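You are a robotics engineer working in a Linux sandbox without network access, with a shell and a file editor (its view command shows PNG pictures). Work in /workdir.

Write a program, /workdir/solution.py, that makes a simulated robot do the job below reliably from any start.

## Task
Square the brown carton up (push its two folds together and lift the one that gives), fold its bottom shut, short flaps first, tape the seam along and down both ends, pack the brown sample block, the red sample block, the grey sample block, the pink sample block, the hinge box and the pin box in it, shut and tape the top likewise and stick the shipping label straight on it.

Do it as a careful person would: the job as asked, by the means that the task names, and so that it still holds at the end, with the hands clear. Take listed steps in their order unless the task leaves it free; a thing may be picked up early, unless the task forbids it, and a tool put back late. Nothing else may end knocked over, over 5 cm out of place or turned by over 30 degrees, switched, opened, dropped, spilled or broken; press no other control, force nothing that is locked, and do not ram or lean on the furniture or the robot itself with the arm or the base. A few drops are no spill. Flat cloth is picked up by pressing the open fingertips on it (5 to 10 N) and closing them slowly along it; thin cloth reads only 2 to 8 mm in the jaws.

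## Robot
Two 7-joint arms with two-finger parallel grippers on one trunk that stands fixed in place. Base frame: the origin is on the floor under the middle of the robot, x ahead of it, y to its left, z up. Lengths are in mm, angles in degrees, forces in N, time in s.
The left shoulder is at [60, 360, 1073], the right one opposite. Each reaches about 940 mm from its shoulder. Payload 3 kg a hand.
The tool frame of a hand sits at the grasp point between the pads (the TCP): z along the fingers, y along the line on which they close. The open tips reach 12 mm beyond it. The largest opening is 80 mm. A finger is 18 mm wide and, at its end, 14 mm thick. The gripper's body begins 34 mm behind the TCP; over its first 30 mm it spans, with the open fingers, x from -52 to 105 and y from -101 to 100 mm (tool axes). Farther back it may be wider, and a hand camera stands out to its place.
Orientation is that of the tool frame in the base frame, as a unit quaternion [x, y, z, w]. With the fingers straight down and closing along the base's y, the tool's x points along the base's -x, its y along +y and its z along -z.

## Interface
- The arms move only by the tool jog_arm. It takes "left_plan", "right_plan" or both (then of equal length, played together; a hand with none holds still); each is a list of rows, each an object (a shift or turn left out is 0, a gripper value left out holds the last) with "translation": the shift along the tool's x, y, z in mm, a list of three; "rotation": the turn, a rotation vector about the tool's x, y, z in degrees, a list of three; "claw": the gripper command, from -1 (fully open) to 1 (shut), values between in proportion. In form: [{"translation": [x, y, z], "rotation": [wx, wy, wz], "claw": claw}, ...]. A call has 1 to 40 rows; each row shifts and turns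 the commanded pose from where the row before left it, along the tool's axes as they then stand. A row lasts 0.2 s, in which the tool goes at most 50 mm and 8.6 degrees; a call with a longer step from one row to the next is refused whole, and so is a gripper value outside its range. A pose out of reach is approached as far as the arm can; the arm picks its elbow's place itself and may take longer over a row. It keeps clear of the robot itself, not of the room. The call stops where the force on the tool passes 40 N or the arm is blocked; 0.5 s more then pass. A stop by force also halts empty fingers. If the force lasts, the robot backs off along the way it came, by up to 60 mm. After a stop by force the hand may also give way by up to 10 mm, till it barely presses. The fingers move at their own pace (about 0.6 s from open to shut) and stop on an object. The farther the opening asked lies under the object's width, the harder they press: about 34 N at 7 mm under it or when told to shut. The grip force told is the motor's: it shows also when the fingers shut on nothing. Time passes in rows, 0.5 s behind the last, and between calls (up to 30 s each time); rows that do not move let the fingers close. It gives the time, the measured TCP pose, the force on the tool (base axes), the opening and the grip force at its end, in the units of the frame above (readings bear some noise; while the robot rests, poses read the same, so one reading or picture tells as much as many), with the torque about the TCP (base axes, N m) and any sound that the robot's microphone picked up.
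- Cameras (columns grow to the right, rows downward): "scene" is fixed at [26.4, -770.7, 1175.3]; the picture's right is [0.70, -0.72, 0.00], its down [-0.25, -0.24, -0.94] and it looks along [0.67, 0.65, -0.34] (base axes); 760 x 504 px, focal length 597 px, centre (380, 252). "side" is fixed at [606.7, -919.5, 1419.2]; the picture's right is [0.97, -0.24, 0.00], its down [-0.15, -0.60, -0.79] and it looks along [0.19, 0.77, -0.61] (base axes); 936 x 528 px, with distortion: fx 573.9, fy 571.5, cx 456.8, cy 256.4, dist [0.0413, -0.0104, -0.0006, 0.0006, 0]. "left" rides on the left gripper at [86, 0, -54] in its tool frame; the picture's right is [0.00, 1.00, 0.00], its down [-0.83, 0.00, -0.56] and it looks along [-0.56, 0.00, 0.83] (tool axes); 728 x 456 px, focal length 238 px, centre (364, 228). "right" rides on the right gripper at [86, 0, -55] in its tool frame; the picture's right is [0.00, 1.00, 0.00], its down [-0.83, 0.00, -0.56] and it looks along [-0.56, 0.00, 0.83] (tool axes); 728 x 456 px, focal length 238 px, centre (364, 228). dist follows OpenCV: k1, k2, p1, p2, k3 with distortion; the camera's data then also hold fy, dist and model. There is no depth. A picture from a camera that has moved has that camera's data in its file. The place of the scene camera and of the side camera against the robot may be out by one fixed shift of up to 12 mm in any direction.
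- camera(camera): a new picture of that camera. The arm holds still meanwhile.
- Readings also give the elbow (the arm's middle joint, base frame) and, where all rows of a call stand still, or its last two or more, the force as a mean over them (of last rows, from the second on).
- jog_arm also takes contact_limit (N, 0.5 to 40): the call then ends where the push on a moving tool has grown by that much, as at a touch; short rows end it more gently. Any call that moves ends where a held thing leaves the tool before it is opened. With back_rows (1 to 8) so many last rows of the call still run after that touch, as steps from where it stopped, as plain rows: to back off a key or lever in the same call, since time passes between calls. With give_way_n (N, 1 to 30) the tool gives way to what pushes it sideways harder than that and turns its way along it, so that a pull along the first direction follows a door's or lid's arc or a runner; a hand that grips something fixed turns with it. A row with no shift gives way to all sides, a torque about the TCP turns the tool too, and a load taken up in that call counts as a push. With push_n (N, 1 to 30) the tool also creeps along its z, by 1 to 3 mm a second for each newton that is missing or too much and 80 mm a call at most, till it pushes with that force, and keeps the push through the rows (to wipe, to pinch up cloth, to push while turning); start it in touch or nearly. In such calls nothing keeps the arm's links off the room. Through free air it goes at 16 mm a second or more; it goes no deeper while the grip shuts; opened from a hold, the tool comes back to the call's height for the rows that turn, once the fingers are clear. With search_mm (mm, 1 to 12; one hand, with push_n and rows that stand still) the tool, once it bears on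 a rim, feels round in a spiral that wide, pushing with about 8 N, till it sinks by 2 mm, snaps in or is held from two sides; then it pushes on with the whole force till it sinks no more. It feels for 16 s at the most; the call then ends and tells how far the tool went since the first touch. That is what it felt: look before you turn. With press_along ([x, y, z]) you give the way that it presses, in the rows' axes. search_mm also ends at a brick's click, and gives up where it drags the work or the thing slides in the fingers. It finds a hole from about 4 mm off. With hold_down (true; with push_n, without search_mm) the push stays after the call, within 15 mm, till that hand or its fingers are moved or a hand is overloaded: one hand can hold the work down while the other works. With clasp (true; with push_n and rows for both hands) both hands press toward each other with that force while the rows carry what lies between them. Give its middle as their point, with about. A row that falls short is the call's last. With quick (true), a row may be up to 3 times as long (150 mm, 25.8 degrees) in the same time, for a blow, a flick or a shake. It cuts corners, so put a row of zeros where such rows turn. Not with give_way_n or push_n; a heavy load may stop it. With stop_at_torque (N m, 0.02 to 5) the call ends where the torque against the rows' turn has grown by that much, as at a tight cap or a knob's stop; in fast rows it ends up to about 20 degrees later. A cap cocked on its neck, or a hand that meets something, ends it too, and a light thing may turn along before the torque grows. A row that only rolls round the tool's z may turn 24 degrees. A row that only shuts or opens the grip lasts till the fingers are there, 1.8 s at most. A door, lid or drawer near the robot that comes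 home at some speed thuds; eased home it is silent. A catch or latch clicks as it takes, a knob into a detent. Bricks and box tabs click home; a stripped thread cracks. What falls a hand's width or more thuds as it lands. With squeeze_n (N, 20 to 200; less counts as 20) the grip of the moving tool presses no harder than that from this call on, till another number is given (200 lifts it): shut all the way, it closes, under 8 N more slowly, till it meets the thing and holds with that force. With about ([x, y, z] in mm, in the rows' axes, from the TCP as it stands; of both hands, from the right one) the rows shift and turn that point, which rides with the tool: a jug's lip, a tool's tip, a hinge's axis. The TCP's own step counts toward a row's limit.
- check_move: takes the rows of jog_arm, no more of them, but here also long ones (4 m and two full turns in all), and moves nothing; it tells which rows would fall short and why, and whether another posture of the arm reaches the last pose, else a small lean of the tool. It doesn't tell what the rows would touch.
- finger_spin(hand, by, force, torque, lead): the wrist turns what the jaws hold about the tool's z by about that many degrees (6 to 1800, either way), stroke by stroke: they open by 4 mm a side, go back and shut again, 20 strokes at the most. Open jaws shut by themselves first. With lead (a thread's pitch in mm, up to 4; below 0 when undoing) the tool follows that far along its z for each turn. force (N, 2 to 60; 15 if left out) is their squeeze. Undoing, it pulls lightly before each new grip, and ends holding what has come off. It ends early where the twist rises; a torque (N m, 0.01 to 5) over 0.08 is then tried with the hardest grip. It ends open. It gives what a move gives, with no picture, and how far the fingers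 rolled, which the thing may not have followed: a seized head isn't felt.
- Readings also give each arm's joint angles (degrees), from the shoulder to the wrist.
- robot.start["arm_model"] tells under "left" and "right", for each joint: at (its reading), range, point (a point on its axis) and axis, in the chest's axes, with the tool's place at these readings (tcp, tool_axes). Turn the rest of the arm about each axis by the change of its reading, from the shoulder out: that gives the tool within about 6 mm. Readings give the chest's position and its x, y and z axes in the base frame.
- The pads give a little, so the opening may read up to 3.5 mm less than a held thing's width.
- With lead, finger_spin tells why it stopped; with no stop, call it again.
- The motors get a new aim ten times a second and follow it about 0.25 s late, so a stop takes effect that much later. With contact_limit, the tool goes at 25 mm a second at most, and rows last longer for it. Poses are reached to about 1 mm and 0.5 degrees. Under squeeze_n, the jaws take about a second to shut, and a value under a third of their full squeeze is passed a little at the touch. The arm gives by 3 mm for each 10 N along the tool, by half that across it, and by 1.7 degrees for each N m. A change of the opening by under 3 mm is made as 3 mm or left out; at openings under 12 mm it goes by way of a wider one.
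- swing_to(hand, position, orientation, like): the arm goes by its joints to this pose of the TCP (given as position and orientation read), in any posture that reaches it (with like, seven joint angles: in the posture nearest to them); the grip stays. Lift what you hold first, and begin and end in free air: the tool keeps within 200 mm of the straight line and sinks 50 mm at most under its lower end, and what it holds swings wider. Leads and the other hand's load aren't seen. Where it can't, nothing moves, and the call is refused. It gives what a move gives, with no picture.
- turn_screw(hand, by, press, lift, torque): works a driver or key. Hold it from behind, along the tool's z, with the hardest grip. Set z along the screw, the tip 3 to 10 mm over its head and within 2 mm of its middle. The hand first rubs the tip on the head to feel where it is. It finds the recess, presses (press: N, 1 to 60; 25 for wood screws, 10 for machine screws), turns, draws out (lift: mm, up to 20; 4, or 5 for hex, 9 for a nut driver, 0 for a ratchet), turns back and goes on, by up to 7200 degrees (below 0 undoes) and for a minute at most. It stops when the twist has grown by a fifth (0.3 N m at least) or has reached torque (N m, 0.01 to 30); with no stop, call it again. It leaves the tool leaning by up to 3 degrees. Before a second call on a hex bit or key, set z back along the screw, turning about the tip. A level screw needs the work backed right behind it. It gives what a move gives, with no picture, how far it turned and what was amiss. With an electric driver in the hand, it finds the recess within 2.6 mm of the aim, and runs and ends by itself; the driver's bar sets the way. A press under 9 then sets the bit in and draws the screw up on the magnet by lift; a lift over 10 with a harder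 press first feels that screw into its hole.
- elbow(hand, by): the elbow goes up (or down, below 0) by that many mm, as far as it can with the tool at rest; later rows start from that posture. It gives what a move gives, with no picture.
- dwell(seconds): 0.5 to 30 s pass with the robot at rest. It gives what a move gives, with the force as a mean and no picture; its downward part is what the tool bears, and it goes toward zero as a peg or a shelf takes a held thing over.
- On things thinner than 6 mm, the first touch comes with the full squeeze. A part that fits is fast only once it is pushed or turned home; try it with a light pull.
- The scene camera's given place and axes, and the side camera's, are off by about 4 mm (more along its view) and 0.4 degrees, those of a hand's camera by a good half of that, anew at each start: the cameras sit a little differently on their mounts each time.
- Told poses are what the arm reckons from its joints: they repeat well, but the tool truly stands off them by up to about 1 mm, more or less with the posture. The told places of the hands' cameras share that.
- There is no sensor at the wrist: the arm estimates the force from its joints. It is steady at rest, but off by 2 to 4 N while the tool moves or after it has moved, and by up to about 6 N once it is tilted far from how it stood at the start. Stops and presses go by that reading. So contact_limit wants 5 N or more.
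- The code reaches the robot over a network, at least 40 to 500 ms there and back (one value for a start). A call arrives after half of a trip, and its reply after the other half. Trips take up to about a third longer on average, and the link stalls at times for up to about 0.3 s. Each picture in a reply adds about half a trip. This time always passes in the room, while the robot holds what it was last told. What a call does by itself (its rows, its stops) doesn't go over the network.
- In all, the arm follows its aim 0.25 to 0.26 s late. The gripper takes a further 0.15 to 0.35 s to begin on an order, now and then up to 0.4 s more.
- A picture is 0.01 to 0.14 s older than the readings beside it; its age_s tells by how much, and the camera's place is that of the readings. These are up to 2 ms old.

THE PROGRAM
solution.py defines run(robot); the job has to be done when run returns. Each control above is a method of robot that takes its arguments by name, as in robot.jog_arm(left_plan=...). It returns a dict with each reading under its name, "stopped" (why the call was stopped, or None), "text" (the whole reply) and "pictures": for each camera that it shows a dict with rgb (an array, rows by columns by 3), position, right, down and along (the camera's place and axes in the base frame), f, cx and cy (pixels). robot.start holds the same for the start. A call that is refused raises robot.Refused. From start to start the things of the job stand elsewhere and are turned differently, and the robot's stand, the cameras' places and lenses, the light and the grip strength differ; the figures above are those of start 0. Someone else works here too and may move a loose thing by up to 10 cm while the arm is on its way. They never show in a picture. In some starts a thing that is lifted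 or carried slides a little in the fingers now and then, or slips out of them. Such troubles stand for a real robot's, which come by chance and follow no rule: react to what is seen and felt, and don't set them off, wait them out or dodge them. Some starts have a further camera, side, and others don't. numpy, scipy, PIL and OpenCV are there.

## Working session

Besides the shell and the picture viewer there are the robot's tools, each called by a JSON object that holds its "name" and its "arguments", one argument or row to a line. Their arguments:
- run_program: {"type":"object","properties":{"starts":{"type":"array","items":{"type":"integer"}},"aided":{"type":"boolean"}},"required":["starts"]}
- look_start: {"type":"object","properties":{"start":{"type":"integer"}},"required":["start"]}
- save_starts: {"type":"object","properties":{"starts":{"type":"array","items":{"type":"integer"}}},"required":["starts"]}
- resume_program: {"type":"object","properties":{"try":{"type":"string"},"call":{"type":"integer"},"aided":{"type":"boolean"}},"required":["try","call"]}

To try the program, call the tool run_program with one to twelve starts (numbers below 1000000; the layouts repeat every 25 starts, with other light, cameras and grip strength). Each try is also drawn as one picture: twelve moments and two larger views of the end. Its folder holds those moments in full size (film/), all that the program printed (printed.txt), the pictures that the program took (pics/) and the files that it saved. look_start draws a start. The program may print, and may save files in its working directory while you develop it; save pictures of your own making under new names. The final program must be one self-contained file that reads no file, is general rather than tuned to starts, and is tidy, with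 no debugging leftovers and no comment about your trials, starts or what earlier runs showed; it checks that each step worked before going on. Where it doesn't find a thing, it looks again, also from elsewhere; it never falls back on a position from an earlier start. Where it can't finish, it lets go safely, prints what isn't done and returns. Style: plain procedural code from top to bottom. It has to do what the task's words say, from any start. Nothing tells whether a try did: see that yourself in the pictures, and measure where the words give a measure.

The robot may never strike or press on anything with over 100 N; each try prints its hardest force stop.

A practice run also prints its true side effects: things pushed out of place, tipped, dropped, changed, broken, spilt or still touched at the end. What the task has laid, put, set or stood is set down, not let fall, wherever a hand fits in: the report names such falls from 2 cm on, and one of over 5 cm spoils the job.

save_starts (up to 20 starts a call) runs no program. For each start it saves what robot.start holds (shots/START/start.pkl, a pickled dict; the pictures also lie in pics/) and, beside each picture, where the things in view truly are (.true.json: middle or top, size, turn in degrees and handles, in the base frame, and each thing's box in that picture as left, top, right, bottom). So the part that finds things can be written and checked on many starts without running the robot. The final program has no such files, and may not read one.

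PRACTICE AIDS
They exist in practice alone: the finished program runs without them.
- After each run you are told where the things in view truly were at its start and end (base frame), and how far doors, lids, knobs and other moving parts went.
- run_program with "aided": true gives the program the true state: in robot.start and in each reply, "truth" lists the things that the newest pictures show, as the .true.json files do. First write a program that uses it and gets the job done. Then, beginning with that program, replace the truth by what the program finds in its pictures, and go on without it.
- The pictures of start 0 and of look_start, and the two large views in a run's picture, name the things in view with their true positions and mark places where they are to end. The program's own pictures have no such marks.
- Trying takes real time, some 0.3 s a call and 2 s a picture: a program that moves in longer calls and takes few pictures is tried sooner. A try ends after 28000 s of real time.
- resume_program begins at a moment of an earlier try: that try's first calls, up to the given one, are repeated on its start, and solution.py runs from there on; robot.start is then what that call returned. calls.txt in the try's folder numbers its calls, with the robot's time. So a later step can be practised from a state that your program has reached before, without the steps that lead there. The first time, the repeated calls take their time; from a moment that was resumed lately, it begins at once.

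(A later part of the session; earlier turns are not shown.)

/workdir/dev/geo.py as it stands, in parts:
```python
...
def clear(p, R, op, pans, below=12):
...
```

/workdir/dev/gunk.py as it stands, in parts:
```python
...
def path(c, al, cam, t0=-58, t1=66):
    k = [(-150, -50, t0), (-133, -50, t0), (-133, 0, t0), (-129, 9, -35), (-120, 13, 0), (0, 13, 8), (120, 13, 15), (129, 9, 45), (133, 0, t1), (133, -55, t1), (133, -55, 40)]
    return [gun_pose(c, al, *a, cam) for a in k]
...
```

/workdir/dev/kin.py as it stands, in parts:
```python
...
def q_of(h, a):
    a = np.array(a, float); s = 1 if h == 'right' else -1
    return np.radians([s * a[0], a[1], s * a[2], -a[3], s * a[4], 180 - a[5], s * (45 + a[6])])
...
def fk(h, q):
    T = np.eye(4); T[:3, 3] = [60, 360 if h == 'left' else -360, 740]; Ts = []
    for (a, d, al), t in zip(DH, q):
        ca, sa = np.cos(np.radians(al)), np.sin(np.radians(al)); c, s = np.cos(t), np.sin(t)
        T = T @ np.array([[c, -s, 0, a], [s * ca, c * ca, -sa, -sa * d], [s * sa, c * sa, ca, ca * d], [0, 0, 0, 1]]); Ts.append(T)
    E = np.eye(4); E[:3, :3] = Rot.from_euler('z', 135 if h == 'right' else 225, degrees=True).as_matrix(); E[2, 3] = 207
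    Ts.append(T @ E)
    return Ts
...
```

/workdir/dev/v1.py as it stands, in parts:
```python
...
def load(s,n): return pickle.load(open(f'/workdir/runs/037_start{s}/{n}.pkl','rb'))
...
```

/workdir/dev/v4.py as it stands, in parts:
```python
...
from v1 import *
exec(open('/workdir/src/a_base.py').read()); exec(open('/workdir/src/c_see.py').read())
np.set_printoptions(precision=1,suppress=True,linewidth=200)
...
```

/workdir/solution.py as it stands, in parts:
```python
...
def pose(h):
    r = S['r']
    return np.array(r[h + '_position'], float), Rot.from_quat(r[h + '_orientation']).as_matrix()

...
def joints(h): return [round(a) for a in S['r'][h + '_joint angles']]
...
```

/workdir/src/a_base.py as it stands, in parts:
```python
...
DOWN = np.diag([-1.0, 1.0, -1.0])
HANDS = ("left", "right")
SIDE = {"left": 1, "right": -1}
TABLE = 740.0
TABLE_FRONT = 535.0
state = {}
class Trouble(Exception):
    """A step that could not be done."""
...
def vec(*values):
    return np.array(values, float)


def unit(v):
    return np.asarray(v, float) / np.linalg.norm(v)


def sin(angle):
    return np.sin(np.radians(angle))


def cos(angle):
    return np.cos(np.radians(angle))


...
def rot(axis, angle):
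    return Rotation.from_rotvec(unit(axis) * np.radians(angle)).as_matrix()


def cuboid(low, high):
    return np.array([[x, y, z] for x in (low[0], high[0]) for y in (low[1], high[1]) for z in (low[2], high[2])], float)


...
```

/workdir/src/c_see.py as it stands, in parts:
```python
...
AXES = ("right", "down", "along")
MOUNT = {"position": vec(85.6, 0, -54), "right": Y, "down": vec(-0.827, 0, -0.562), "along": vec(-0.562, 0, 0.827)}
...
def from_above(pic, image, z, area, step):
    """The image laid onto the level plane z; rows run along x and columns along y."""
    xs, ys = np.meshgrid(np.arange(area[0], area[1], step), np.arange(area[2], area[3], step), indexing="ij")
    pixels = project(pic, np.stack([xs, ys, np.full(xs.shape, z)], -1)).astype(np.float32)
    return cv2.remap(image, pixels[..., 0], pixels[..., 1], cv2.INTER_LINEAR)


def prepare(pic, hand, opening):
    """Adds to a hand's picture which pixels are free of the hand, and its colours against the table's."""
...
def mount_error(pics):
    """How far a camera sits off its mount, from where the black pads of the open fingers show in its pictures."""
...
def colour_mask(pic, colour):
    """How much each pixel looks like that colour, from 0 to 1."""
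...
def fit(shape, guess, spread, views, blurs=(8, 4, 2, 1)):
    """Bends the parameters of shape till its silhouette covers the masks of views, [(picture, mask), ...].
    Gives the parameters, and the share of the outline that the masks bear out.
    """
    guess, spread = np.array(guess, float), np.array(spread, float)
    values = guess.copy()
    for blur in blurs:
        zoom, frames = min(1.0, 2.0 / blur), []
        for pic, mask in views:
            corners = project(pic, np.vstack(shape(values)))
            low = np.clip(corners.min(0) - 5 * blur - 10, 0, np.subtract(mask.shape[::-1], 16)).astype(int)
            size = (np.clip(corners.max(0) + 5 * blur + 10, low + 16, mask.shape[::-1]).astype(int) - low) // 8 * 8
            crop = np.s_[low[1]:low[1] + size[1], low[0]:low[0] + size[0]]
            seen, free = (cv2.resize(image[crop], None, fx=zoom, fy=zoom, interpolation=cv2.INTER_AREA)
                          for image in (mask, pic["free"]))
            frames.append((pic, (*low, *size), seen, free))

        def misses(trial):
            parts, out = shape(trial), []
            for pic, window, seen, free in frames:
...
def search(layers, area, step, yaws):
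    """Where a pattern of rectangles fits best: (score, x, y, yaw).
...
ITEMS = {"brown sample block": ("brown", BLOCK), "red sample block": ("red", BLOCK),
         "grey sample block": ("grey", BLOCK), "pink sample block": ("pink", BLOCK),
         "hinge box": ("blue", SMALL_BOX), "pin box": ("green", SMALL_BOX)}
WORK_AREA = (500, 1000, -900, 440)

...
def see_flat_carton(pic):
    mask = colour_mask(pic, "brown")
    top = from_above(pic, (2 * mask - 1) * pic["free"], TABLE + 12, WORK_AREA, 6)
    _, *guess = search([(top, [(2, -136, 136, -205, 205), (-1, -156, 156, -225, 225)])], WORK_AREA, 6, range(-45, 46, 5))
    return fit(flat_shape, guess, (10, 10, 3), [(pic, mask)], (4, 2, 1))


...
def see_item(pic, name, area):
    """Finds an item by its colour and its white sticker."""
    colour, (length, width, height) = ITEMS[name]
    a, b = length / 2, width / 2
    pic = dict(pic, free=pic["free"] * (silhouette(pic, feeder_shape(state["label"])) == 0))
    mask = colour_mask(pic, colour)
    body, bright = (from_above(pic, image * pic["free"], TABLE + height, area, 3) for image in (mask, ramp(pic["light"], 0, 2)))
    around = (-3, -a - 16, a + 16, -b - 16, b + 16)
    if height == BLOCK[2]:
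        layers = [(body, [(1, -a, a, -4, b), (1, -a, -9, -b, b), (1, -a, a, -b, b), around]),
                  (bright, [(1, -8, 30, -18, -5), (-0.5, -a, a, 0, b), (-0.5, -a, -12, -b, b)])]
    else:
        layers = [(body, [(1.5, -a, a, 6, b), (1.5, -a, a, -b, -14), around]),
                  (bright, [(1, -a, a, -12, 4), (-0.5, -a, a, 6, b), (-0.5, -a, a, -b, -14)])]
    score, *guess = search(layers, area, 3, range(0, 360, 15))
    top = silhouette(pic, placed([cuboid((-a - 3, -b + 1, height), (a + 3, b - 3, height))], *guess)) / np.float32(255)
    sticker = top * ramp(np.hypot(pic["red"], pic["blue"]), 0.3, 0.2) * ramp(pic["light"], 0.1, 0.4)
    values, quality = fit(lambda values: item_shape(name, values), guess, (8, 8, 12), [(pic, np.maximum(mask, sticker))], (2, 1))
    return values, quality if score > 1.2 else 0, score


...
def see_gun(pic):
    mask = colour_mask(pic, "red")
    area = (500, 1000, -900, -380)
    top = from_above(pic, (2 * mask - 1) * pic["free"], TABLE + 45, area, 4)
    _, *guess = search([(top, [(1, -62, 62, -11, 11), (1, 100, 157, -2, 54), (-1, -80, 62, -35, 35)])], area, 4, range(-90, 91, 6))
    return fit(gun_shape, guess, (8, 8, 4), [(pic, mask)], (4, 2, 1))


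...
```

```bash
cd /workdir/src && cat > b_arm.py <<'EOF'

# ---------------------------------------------------------------- the arms

LINKS = ((0, 333, 0), (0, 0, -90), (0, 316, 90), (82.5, 0, 90), (-82.5, 384, -90), (0, 0, 90), (88, 0, 90))
LOWEST = vec(-164, -99, -164, -174, -164, 1, -164)
HIGHEST = vec(164, 99, 164, -6, 164, 213, 164)
REST = {"left": (vec(560, 150, 1100), DOWN), "right": (vec(540, -600, 1100), DOWN)}


def shoulder(hand):
    return vec(60, 360 * SIDE[hand], 1073)


def link_angles(hand, readings):
    s = -SIDE[hand]
    return vec(s, 1, s, -1, s, -1, s) * readings + vec(0, 0, 0, 0, 0, 180, 45 * s)


def tool_pose(hand, angles):
    position, turn = shoulder(hand) - 333 * Z, np.eye(3)
    for (offset, length, twist), angle in zip(LINKS, angles):
        position = position + offset * turn[:, 0]
        turn = turn @ rot(X, twist) @ rot(Z, angle)
        position = position + length * turn[:, 2]
    return position + 207 * turn[:, 2], turn @ rot(Z, 180 + 45 * SIDE[hand])


def postures(hand, pose):
    """All sets of link angles that reach the pose, for every second degree of the last joint."""
    def back(turn, angles):
        return turn @ Rotation.from_rotvec(-np.nan_to_num(angles)[:, None] * Z).as_matrix()

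    position, turn = pose[:2]
    quarter = rot(X, 90)
    q7 = np.radians(np.arange(-164, 165, 2))
    link6 = back(turn @ rot(Z, -180 - 45 * SIDE[hand]), q7) @ quarter.T
    span = shoulder(hand) - (position - 207 * turn[:, 2] - 88 * link6[:, :, 0])
    span6 = np.einsum("nji,nj->ni", link6, span)
    upper, lower = np.hypot(316, 82.5), np.hypot(384, 82.5)
    found = []
    with np.errstate(invalid="ignore"):
        q4 = np.arccos((upper ** 2 + lower ** 2 - (span ** 2).sum(1)) / (2 * upper * lower))
        q4 += np.arctan2(316, 82.5) + np.arctan2(384, 82.5) - 2 * np.pi
        across = 82.5 - 82.5 * np.cos(q4) - 316 * np.sin(q4)
        bend = np.arccos((82.5 * np.sin(q4) - 316 * np.cos(q4) - 384) / np.hypot(span6[:, 0], span6[:, 1]))
        for wrist in (1, -1):
            q6 = (np.arctan2(span6[:, 0], span6[:, 1]) + wrist * bend) % (2 * np.pi)
            link5 = back(link6, q6) @ quarter.T
            span5 = np.einsum("nji,nj->ni", link5, span)
            q5 = np.arctan2(-span5[:, 1] / across, span5[:, 0] / across)
            link3 = back(back(link5, q5) @ quarter, q4) @ quarter.T
            for k in (1, -1):
                q1 = np.arctan2(k * link3[:, 1, 2], k * link3[:, 0, 2])
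                q2 = k * np.arccos(np.clip(link3[:, 2, 2], -1, 1))
                q3 = np.arctan2(k * link3[:, 2, 1], -k * link3[:, 2, 0])
                found.append(np.degrees(np.column_stack([q1, q2, q3, q4, q5, q6, q7])))
        found = np.vstack(found)
        return found[((found > LOWEST) & (found < HIGHEST)).all(1)]


def joint_room(angles):
    return np.minimum(angles - LOWEST, HIGHEST - angles)


def reachable(hand, pose):
    """Whether the arm gets there elbow up, with room left in all its joints."""
    found = postures(hand, pose)
    return bool(((joint_room(found).min(1) > 14) & (np.abs(found[:, 2]) < 50) & (np.abs(found[:, 4]) < 90)).any())


def note(reply):
    state["now"].update(reply)
    state["heard"] += " ".join(re.findall(r"heard: (.*)", reply["text"])) + " "
    return reply


def measured(hand):
    now = state["now"]
    return np.array(now[hand + "_position"], float), Rotation.from_quat(now[hand + "_orientation"]).as_matrix()


def opening(hand):
    return state["now"][hand + "_opening"]


def aim(hand):
    """The pose that the hand was last told to take."""
    return state[hand, "aim"]


def shifted(pose, shift, *width):
    return (pose[0] + shift, pose[1], *width)


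def rows_to(start, goal, steps):
    spin = Rotation.from_matrix(start[1].T @ goal[1]).as_rotvec() / steps
    rows = []
    for k in range(steps):
        turn = start[1] @ Rotation.from_rotvec(spin * k).as_matrix()
        rows.append({"translation": (turn.T @ (goal[0] - start[0]) / steps).tolist(), "rotation": np.degrees(spin).tolist()})
        if len(goal) > 2:
            rows[-1]["claw"] = float(np.clip(1 - goal[2] / 40, -1, 1))
    return rows


def move(left=None, right=None, speed=200, turn=40, **options):
    """Leads the hands in step through waypoints (position, rotation[, opening]).

    Gives True if a touch under contact_limit ended the move; any other stop is a Trouble.
    """
    paths = {hand: path if isinstance(path, list) else [path] for hand, path in zip(HANDS, (left, right)) if path}
    count = max(len(path) for path in paths.values())
    paths = {hand: path + path[-1:] * (count - len(path)) for hand, path in paths.items()}
    first = 0
    for _ in range(8):
        rows, waypoint_of_row = {hand: [] for hand in paths}, []
        for i in range(first, count):
            legs = {hand: (path[i - 1] if i > first else aim(hand), path[i]) for hand, path in paths.items()}
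            seconds = max(max(np.linalg.norm(b[0] - a[0]) / speed, np.degrees(Rotation.from_matrix(a[1].T @ b[1]).magnitude()) / turn)
                          for a, b in legs.values())
            steps = max(1, int(np.ceil(seconds / 0.2 - 1e-6)))
            waypoint_of_row += [i] * steps
            for hand, (a, b) in legs.items():
                rows[hand] += rows_to(a, b, steps)
        for done in range(0, len(waypoint_of_row), 40):
            reply = note(state["robot"].jog_arm(**{hand + "_plan": rows[hand][done:done + 40] for hand in rows}, **options))
            stop = reply["stopped"] or "".join(re.findall(r".*out of reach.*", reply["text"]))
            if stop:
                break
        else:
            state.update({(hand, "aim"): path[-1][:2] for hand, path in paths.items()})
            return False
        state.update({(hand, "aim"): measured(hand) for hand in paths})
        if "as much as was asked" in stop:
            return True
        if "held thing left" not in stop:
            raise Trouble(stop)
        first = waypoint_of_row[min(done + int(re.search(r"row (\d+)", stop).group(1)), len(waypoint_of_row)) - 1]
    raise Trouble("the move was stopped again and again")


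def move_both(steps, **options):
    """Like move, for a list of steps that each hold a waypoint for either hand."""
    return move(*([step[hand] for step in steps] for hand in HANDS), **options)


def grip(hand, width, **options):
    move(**{hand: shifted(aim(hand), 0, width)}, **options)


def glide(hand, goal, like=None):
    """Waypoints to goal along which all joints turn evenly, to the posture nearest to the present one or to like."""
    start = link_angles(hand, state["now"][hand + "_joint angles"])
    found = postures(hand, goal)
    if not len(found):
        raise Trouble(f"the {hand} arm can't reach {np.round(goal[0])}")
    wanted = start if like is None else link_angles(hand, like)
    cost = ((found - wanted) ** 2).sum(1) + 6 * (np.maximum(0, 30 - joint_room(found)) ** 2).sum(1)
    cost += (found[:, [2, 4]] ** 2).sum(1) * (like is None)
    change = found[cost.argmin()] - start
    steps = int(max(np.abs(change).max() / 7, np.linalg.norm(goal[0] - aim(hand)[0]) / 36)) + 1
    floor = min(goal[0][2], aim(hand)[0][2])
    way = [tool_pose(hand, start + change * k / steps) for k in range(1, steps)]
    return [(np.maximum(position, (-np.inf, -np.inf, floor)), turn, *goal[2:]) for position, turn in way] + [goal]


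def travel(left=None, right=None, **options):
    """Takes the hands through free air."""
    move(*(goal and glide(hand, goal) for hand, goal in zip(HANDS, (left, right))), speed=240, turn=42, **options)


def rise(hand, z, **options):
    position, turn = aim(hand)
    if position[2] < z:
        move(**{hand: (vec(*position[:2], z), turn)}, **options)


def facing(eye, target):
    """The pose that puts a hand's camera at eye, looking at target."""
    along = unit(np.subtract(target, eye))
    right = unit(np.cross(Z, along))
    turn = np.column_stack([right, np.cross(along, right), along]) @ np.array([unit(MOUNT[key]) for key in AXES])
    return eye - turn @ MOUNT["position"], turn


def look(hand):
    return prepare(note(state["robot"].camera(camera=hand))["pictures"][hand], hand, opening(hand))

EOF
python3 - <<'EOF'
s=open('/workdir/src/a_base.py').read()
s=s.replace('''def cuboid(''','''def tool(z, x):
    """The rotation of a hand whose fingers point along z and whose camera stands out toward x."""
    z = unit(z)
    x = unit(x - z * np.dot(x, z))
    return np.column_stack([x, np.cross(z, x), z])


def cuboid(''')
open('/workdir/src/a_base.py','w').write(s)
s=open('/workdir/src/c_see.py').read()
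s=s.replace("np.subtract(mask.shape[::-1], 16)","np.subtract(mask.shape[::-1], 32)").replace("low + 16, mask.shape[::-1]).astype(int) - low) // 8 * 8","low + 32, mask.shape[::-1]).astype(int) - low) // 16 * 16")
s=s.replace("return values, quality if score > 1.2 else 0, score","return values, quality if score > 1.0 else 0")
s+='''
def see_table_end(pic):
    """The y at which the table ends on the left."""
    area = (TABLE_FRONT + 10, 900, 270, 560)
    top = from_above(pic, np.dstack([pic["light"], 3 * pic["blue"]]), TABLE, area, 2)
    edges = np.median(np.abs(top[:, 2:] - top[:, :-2]).sum(-1), axis=0)
    return area[2] + 2 * int(np.argmax(edges > 0.5 * edges.max()))


def carton_parts(shear, upper, lower):
    """The panels of the carton, stood on end about the middle of its walls, with its length along y.

    upper and lower are the angles of the near, far, left and right flaps: 0 in line with the wall, 90 shut.
    """
    side, normal = vec(sin(shear), -cos(shear), 0), vec(cos(shear), sin(shear), 0)
    walls = ((-85 * side, Y, -X), (85 * side, Y, X), (120 * Y, side, normal), (-120 * Y, side, -normal))
    parts = []
    for i, (middle, along, out) in enumerate(walls):
        wall, flap, hinge = (121, 119, 51) if i < 2 else (86, 80, 47)
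        parts.append(middle + cuboid((-wall, 0, -hinge), (wall, 3.5, hinge)) @ [along, out, Z])
        for end, angle in ((Z, upper[i]), (-Z, lower[i])):
            axes = [along, out * cos(angle) + end * sin(angle), end * cos(angle) - out * sin(angle)]
            parts.append(middle + hinge * end + cuboid((-flap, 0, 0), (flap, 3.5, 85)) @ axes)
    return parts


OPEN, SHUT = (0, 0, 0, 0), (90, 90, 90, 90)


def carton_pose(values, lying, lower):
    """The middle of the carton's walls, and its axes; a lying carton has its upper end toward the robot."""
    x, y, yaw, shear = values[:4]
    if lying:
        return vec(x, y, TABLE + 3.5 + 85 * sin(shear)), rot(Z, yaw) @ rot(Y, -90)
    return vec(x, y, TABLE + (54.5 if lower == SHUT else 137)), rot(Z, yaw)


def see_carton(pics, guess, upper, lower, lying=False):
    """Fits the opened carton: x, y, yaw, shear and the angles of its upper flaps."""
    def shape(values):
        middle, turn = carton_pose(values, lying, lower)
        return [part @ turn.T + middle for part in carton_parts(values[3], values[4:], lower)]

    views = [(pic, colour_mask(pic, "brown")) for pic in pics]
    rough, _ = fit(lambda values: shape([*values, guess[3], *upper]), guess[:3], (20, 20, 8), views, (32, 16, 8))
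    return fit(shape, [*rough, guess[3], *upper], (10, 10, 4, 6, 6, 6, 6, 6), views)

'''
open('/workdir/src/c_see.py','w').write(s)
EOF
cat > d_survey.py <<'EOF'

# ---------------------------------------------------------------- looking over the table

def survey():
    """Finds how the cameras sit on their mounts, and where everything lies."""
    pics = {hand: [] for hand in HANDS}
    for left, right in (((646, 130, 1060, 0, 0), (620, -400, 1100, 0, 0)),
                        ((690, 190, 1030, 15, 15), (690, -560, 1050, 15, -15)),
                        ((670, 40, 1030, 8, -15), (690, -340, 1060, 18, 5))):
        travel(*((vec(x, y, z), rot(Z, yaw) @ rot(Y, pitch) @ DOWN, 80) for x, y, z, pitch, yaw in (left, right)))
        for hand in HANDS:
            pics[hand].append(note(state["robot"].camera(camera=hand))["pictures"][hand])
    for hand in HANDS:
        state[hand, "mount error"] = mount_error([prepare(pic, hand, 80) for pic in pics[hand]])
        pics[hand] = [prepare(pic, hand, 80) for pic in pics[hand]]
    state["label"] = best_of(see_label, pics["left"], "the label")
    state["table end"] = np.median([see_table_end(pic) for pic in pics["left"]])
    state["gun"] = state["gun's place"] = best_of(see_gun, pics["right"], "the tape gun")
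    state["carton"] = best_of(see_flat_carton, pics["right"][::-1], "the carton")
    state["items"] = {name: best_of(lambda pic: see_item(pic, name, ITEM_AREA), pics["left"], "the " + name) for name in ITEMS}


def best_of(see, pics, what):
    """What see finds in the picture that shows it best."""
    best, best_quality = None, 0.5
    for pic in pics:
        values, quality = see(pic)
        if quality > best_quality:
            best, best_quality = values, quality
        if best_quality > 0.9:
            break
    if best is None:
        raise Trouble(what + " was not found")
    return best


def find_carton(guess, upper, lower, lying=False):
    """Looks at the opened carton from both sides."""
    for lift, reach in ((0, 0), (70, -60), (30, 60)):
        middle, turn = carton_pose(guess, lying, lower)
        target = middle + (0 if lying else 25) * Z
        height = middle[2] + (300 if lying else 290) + lift
        travel(*(facing(vec(600 + reach, middle[1] + 330 * SIDE[hand], height), target) for hand in HANDS))
        values, quality = see_carton([look(hand) for hand in HANDS], guess, upper, lower, lying)
        if quality > 0.55:
            return values
    raise Trouble("the carton was not found")

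EOF
sed -i 's/^WORK_AREA = (500, 1000, -900, 440)/ITEM_AREA = (510, 980, -260, 500)/; s/TABLE + 12, WORK_AREA, 6)/TABLE + 12, area, 6)/; s/\])\], WORK_AREA, 6, range(-45/])], area, 6, range(-45/' c_see.py
python3 - <<'EOF'
s=open('/workdir/src/c_see.py').read()
s=s.replace('''    mask = colour_mask(pic, "brown")
    top =''','''    mask = colour_mask(pic, "brown")
    area = (470, 1000, -800, 150)
    top =''')
open('/workdir/src/c_see.py','w').write(s)
EOF
cat > e_gun.py <<'EOF'

# ---------------------------------------------------------------- the tape gun

GUN_PARK = vec(630, -760, 0)


def gun_grip(values):
    """The grip on the gun that lies at values: from above, on the handle, close to the roll."""
    turn = rot(Z, values[2])
    return vec(*values[:2], TABLE + 27) + turn @ vec(48, 1, 0), turn @ DOWN


def take_gun():
    for attempt in range(6):
        travel(right=shifted(gun_grip(state["gun"]), vec(-30, 0, 150 + 30 * attempt), 50))
        values, quality = see_gun(look("right"))
        if quality < 0.5:
            continue
        moved = np.linalg.norm(values[:2] - state["gun"][:2]) > 25
        state["gun"] = values
        if moved:
            continue
        hold = gun_grip(values)
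        move(right=[shifted(hold, 70 * Z), shifted(hold, 35 * Z)])
        if not move(right=hold, contact_limit=15):
            grip("right", 0, squeeze_n=200)
            move(right=shifted(hold, 25 * Z), speed=40)
            if 17 < opening("right") < 27:
                return
            grip("right", 50)
        move(right=shifted(hold, 120 * Z))
    raise Trouble("the tape gun could not be picked up")


def put_gun(values):
    hold = gun_grip(values)
    travel(right=shifted(hold, 30 * Z))
    move(right=shifted(hold, 0.5 * Z), speed=40)
    grip("right", 50)
    move(right=shifted(hold, 120 * Z))
    state["gun"] = values


def park_gun():
    """Lays the gun out of the carton's way."""
    if state["gun"][1] > GUN_PARK[1] + 30:
        take_gun()
        put_gun(GUN_PARK)

EOF
cat > g_square.py <<'EOF'

# ---------------------------------------------------------------- squaring the carton up

SQUARING_PLACE = vec(675, -300, 0)
TAPING_PLACE = vec(685, -270, 50)
SIDEWAYS = tool(-Z, Y)


def find_flat_carton():
    for lift in (0, 60, 120):
        travel(right=(vec(state["carton"][0] - 30, state["carton"][1] - 20, 1040 + lift), rot(Y, 18) @ DOWN, 80))
        values, quality = see_flat_carton(look("right"))
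        if quality > 0.5:
            state["carton"] = values
            return values
    raise Trouble("the flat carton was not found")


def slide_flat_carton():
    """Slides the flat carton under the fingertips to where both hands can get at its folds."""
    for _ in range(5):
        x, y, yaw = find_flat_carton()
        way = vec(*(SQUARING_PLACE[:2] - (x, y)), 0)
        if np.linalg.norm(way) < 15:
            return
        touch = (vec(x, y, TABLE + 30) + 30 * unit(way), rot(Z, yaw) @ DOWN, 60)
        travel(right=shifted(touch, 30 * Z, 60))
        move(right=shifted(touch, -16 * Z), contact_limit=8)
        move(right=shifted(aim("right"), way), speed=80)
        rise("right", TABLE + 100)
    raise Trouble("the flat carton could not be slid into place")


def fold_poses(angle, squeeze, place=SQUARING_PLACE):
    """The hands at the two folds, with the short walls raised by angle and the fingers squeeze mm inside the folds.

    The left hand leans away from the rising wall, and the carton slides to the right to make room for that.
    """
    lean = rot(X, -np.clip(0.8 * (angle - 25), 0, 20)) @ SIDEWAYS
    slide = np.clip(2 * (angle - 15), 0, 130)
    room = 9
    if angle > 17:
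        corners = vec((-52, 0, -34), (-52, 0, -94)) @ lean.T + 11 * Z
        room = max(room, *((3.5 - corners[:, 2] * cos(angle)) / sin(angle) - corners[:, 1]))
    left = vec(-20, 205 + room - squeeze - slide, 14.5)
    right = vec(-20, -44 - 170 * cos(angle) - 3 * sin(angle) + squeeze - slide, 11 + 170 * sin(angle))
    origin, turn = vec(*place[:2], TABLE), rot(Z, place[2])
    return {"left": (origin + turn @ left, turn @ lean, 20), "right": (origin + turn @ right, turn @ SIDEWAYS, 20)}


def open_carton():
    """Pushes the folds together and lifts the one that gives, on past square, so that the carton stays open."""
    for _ in range(3):
        slide_flat_carton()
        wide = fold_poses(2, -10, state["carton"])
        travel(*(shifted(wide[hand], 110 * Z, 20) for hand in HANDS))
        move_both([{hand: shifted(wide[hand], 30 * Z) for hand in HANDS}])
        move_both([wide], speed=60)
        move_both([fold_poses(2, 2, state["carton"]), fold_poses(2, 2)], speed=30, turn=10)
        for angle, squeeze in ((2, 15), (8, 15), (14, 10), (20, 7), (30, 5), (45, 3)):
            move_both([fold_poses(angle, squeeze)], speed=20)
        move_both([fold_poses(angle, 2.5) for angle in (*np.linspace(45, 114, 9), *range(105, 44, -10))], speed=50)
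        move(shifted(aim("left"), 10 * Y), shifted(aim("right"), -15 * Y), speed=30)
        move(shifted(aim("left"), vec(0, 30, 200)), shifted(aim("right"), vec(0, -20, 120)))
        values = find_carton((SQUARING_PLACE[0], SQUARING_PLACE[1] - 104, 0, 46), OPEN, OPEN, lying=True)
        if values[3] > 30:
            return values
    raise Trouble("the carton did not open")


def stand_carton(values):
    """Takes the lying carton by its upper flap and stands it on end, bottom up."""
    middle, axes = carton_pose(values, True, OPEN)
    turn = rot(Z, values[2])
    edge = middle + axes @ vec(85 * sin(values[3]) + 1.75, 0, 135)
    pivot = middle + axes @ vec(-85 * sin(values[3]) - 3.5, 0, -137)

    def pitched(angle):
        return rot(Y, angle) @ rot(Z, 25) @ tool(X, Y)

    def hooked(angle, width):
        return pivot + turn @ rot(Y, angle) @ turn.T @ (edge + turn @ (6 * X) - pivot), turn @ pitched(15), width

    travel(left=REST["left"])
    move(right=glide("right", (edge + turn @ vec(-60, -25, 130), turn @ pitched(45), 36), like=(-30, 7, 15, 150, 110, 50, -50)))
    move(right=(edge + turn @ vec(-50, -20, 35), turn @ pitched(25)), speed=120)
    move(right=[(edge + turn @ vec(-25, -10, 6), turn @ pitched(15)), hooked(0, 36)], speed=60)
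    move(right=[hooked(3, 20), hooked(8, 10), hooked(14, 0)], speed=50)
    grip("right", 0)
    move(right=[(vec(edge[0] + 50, edge[1] + 20, 1040), pitched(40)), (vec(660, -300, 1075), pitched(70)),
                (vec(715, -240, 1040), pitched(90))], speed=100, turn=25)
    move(right=(vec(715, -240, 1008), pitched(90)), speed=50)
    grip("right", 30)
    rise("right", 1100)
    return find_carton((645, -245, 0, 55), OPEN, OPEN)


def flap_pinch(place, shear, z, width):
    """Both hands from above on the short flaps of the carton that stands at place, its short walls turned to shear."""
    turn = rot(Z, place[2] + shear - 90) @ DOWN
    return {hand: (vec(*place[:2], z) + rot(Z, place[2]) @ (121.7 * SIDE[hand] * Y), turn, width) for hand in HANDS}


def square_carton(values):
    """Bends the walls past square by the short flaps, so that they stay square, and carries the carton to its taping place."""
    start, shear = values[:3], values[3]
    travel(*flap_pinch(start, shear, 1075, 50).values())
    move_both([flap_pinch(start, shear, 1000, 50)], speed=80)
    move_both([flap_pinch(start, shear, 1000, 0)])
    move_both([flap_pinch(start, shear, 1005, 0)] + [flap_pinch(start, angle, 1005, 0) for angle in (135, 92)], turn=25)
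    move_both([flap_pinch(place, 92, 1005, 0) for place in np.linspace(start, TAPING_PLACE, 7)[1:]], turn=25)
    move_both([flap_pinch(TAPING_PLACE, 92, 1000, 0)])
    move_both([flap_pinch(TAPING_PLACE, 92, 1000, 60)])
    move_both([flap_pinch(TAPING_PLACE, 92, 1075, 60)])
    return find_carton((*TAPING_PLACE, 88), OPEN, OPEN)

EOF
cat > /workdir/dev/dbg.py <<'EOF'

# ======== debug layer
import pickle, time, traceback
np.set_printoptions(precision=1, suppress=True, linewidth=200)
D = {'calls': 0, 'truth': {}, 'fit': 0}
class Proxy:
    def __init__(s, r): s.r = r; s.start = r.start; s.Refused = r.Refused
    def __getattr__(s, n):
        def f(**kw):
            r = getattr(s.r, n)(**kw); D['calls'] += 1
            if r.get('truth'):
                for t in r['truth']: D['truth'][t['name']] = dict(t, at=r['clock'])
            if 'left_position' in r:
                ex = [l for l in r['text'].split('\n') if l.strip() and not l.startswith(('clock', 'left_', 'right_', 'chest', 'stopped', 'truth', 'taken', 'left joints', 'right joints', 'stops so far'))]
                who = [fr.name for fr in traceback.extract_stack() if fr.name not in ('move', 'move_both', 'f', 'travel', 'grip', 'look', 'rise', '<listcomp>', 'w')][-1]
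                with open('trace.txt', 'a') as fo:
                    fo.write(f"{D['calls']} {r['clock']} {who} " + ' | '.join(f"{[round(a) for a in r[h + '_position']]} F{r[h + '_ft_force']} T{r[h + '_ft_torque']} o{r[h + '_opening']} q{[round(a) for a in r[h + '_joint angles']]}" for h in HANDS if n == 'jog_arm' and h + '_plan' in kw or n != 'jog_arm' and h in kw.values()) + f" {(r.get('stopped') or '')[:90]} {' / '.join(ex)[:150] if n != 'camera' else 'CAM'}\n")
                if any('leant' in l for l in ex): print('  !', who, [l for l in ex if 'leant' in l])
            return r
        return f
def tr(name): return D['truth'].get(name, {})
def flaps():
    return ' '.join(f"{''.join(w[0] for w in n.split()[2:])}{t['now']:.0f}" for n, t in sorted(D['truth'].items()) if 'now' in t and t['at'] > state['now']['clock'] - 4)
def say(*a): print(f"[{D['calls']} {state['now']['clock']:.0f}s]", *a)
def dump(name, obj):
    D['fit'] += 1; pickle.dump(obj, open(f"{name}{D['calls']:03d}.pkl", 'wb'))
def slim(p): return {k: v for k, v in p.items() if k not in ('red', 'blue', 'light')}
def keep(): return {k: v for k, v in state.items() if k not in ('robot', 'now')}
_see_carton = see_carton
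def see_carton(pics, guess, upper, lower, lying=False):
    v, q = _see_carton(pics, guess, upper, lower, lying)
    dump('carton', dict(pics=[slim(p) for p in pics], guess=guess, upper=upper, lower=lower, lying=lying, v=v, q=q, truth=dict(D['truth']), state=keep()))
    c = tr('brown carton'); e = ''
    if c and c['at'] > state['now']['clock'] - 4:
        m, R = carton_pose(v, lying, lower); sd = R @ vec(85 * sin(v[3]) + 1.75, -85 * cos(v[3]), 0)
        e = f"err{min((m + k * sd - c['centre'] for k in (1, -1)), key=np.linalg.norm)} yaw{c['yaw']}"
    say('carton', v, f'q{q:.2f}', e, flaps())
    return v, q
def checkpoint(name):
    say('==', name); pickle.dump(keep(), open(f'state_{name}.pkl', 'wb'))
def begin(robot, saved=None):
    state.clear(); state.update(pickle.load(open(saved, 'rb')) if saved else {})
    state.update(robot=Proxy(robot), now=dict(robot.start), heard='')
    if not saved: state.update({(h, 'aim'): measured(h) for h in HANDS})
EOF
cat > /workdir/dev/r1.py <<'EOF'

def run(robot):
    begin(robot)
    try:
        survey(); say(state['carton'], state['gun'], state['label'], state['table end'])
        park_gun(); checkpoint('parked')
        _f = find_flat_carton
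        def ff():
            v = _f(); say('flat', v); return v
        globals()['find_flat_carton'] = ff
        v = open_carton(); state['v'] = v; checkpoint('opened')
        v = stand_carton(v); state['v'] = v; checkpoint('stood')
        v = square_carton(v); state['v'] = v; checkpoint('squared')
    except Trouble as t:
        say('TROUBLE', t, [f.name for f in traceback.extract_tb(t.__traceback__)])
EOF
cat > /workdir/dev/mk.sh <<'EOF'
#!/bin/bash
cd /workdir; cat src/[a-y]_*.py $(for f in "$@"; do echo dev/$f; done) > solution.py; python3 -m py_compile solution.py && python3 -m pyflakes solution.py 2>/dev/null | head; echo built $(wc -l < solution.py)
EOF
cd /workdir; dev/mk.sh dbg.py r1.py; python3 - <<'EOF'
import solution as s, numpy as np, sys
sys.path.insert(0,'dev')
import kin
for h in s.HANDS:
    a=np.array([10,20,-15,100,30,60,20.]); p,R=s.tool_pose(h,s.link_angles(h,a)); E=kin.fk(h,kin.q_of(h,a))[-1]
    print(np.abs(p-E[:3,3]).max(),np.abs(R-E[:3,:3]).max(), np.abs(s.postures(h,(p,R))-s.link_angles(h,a)).max(1).min())
EOF
```

```text
built 810
5.684341886080802e-14 2.7755575615628914e-16 4.566982398808754
5.684341886080802e-14 3.3306690738754696e-16 4.566982398808545
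```

```bash
cd /workdir && wc -l src/*.py dev/dbg.py dev/r1.py
```

```text
   71 src/a_base.py
  188 src/b_arm.py
  279 src/c_see.py
   48 src/d_survey.py
   49 src/e_gun.py
  116 src/g_square.py
   44 dev/dbg.py
   15 dev/r1.py
  810 total
```

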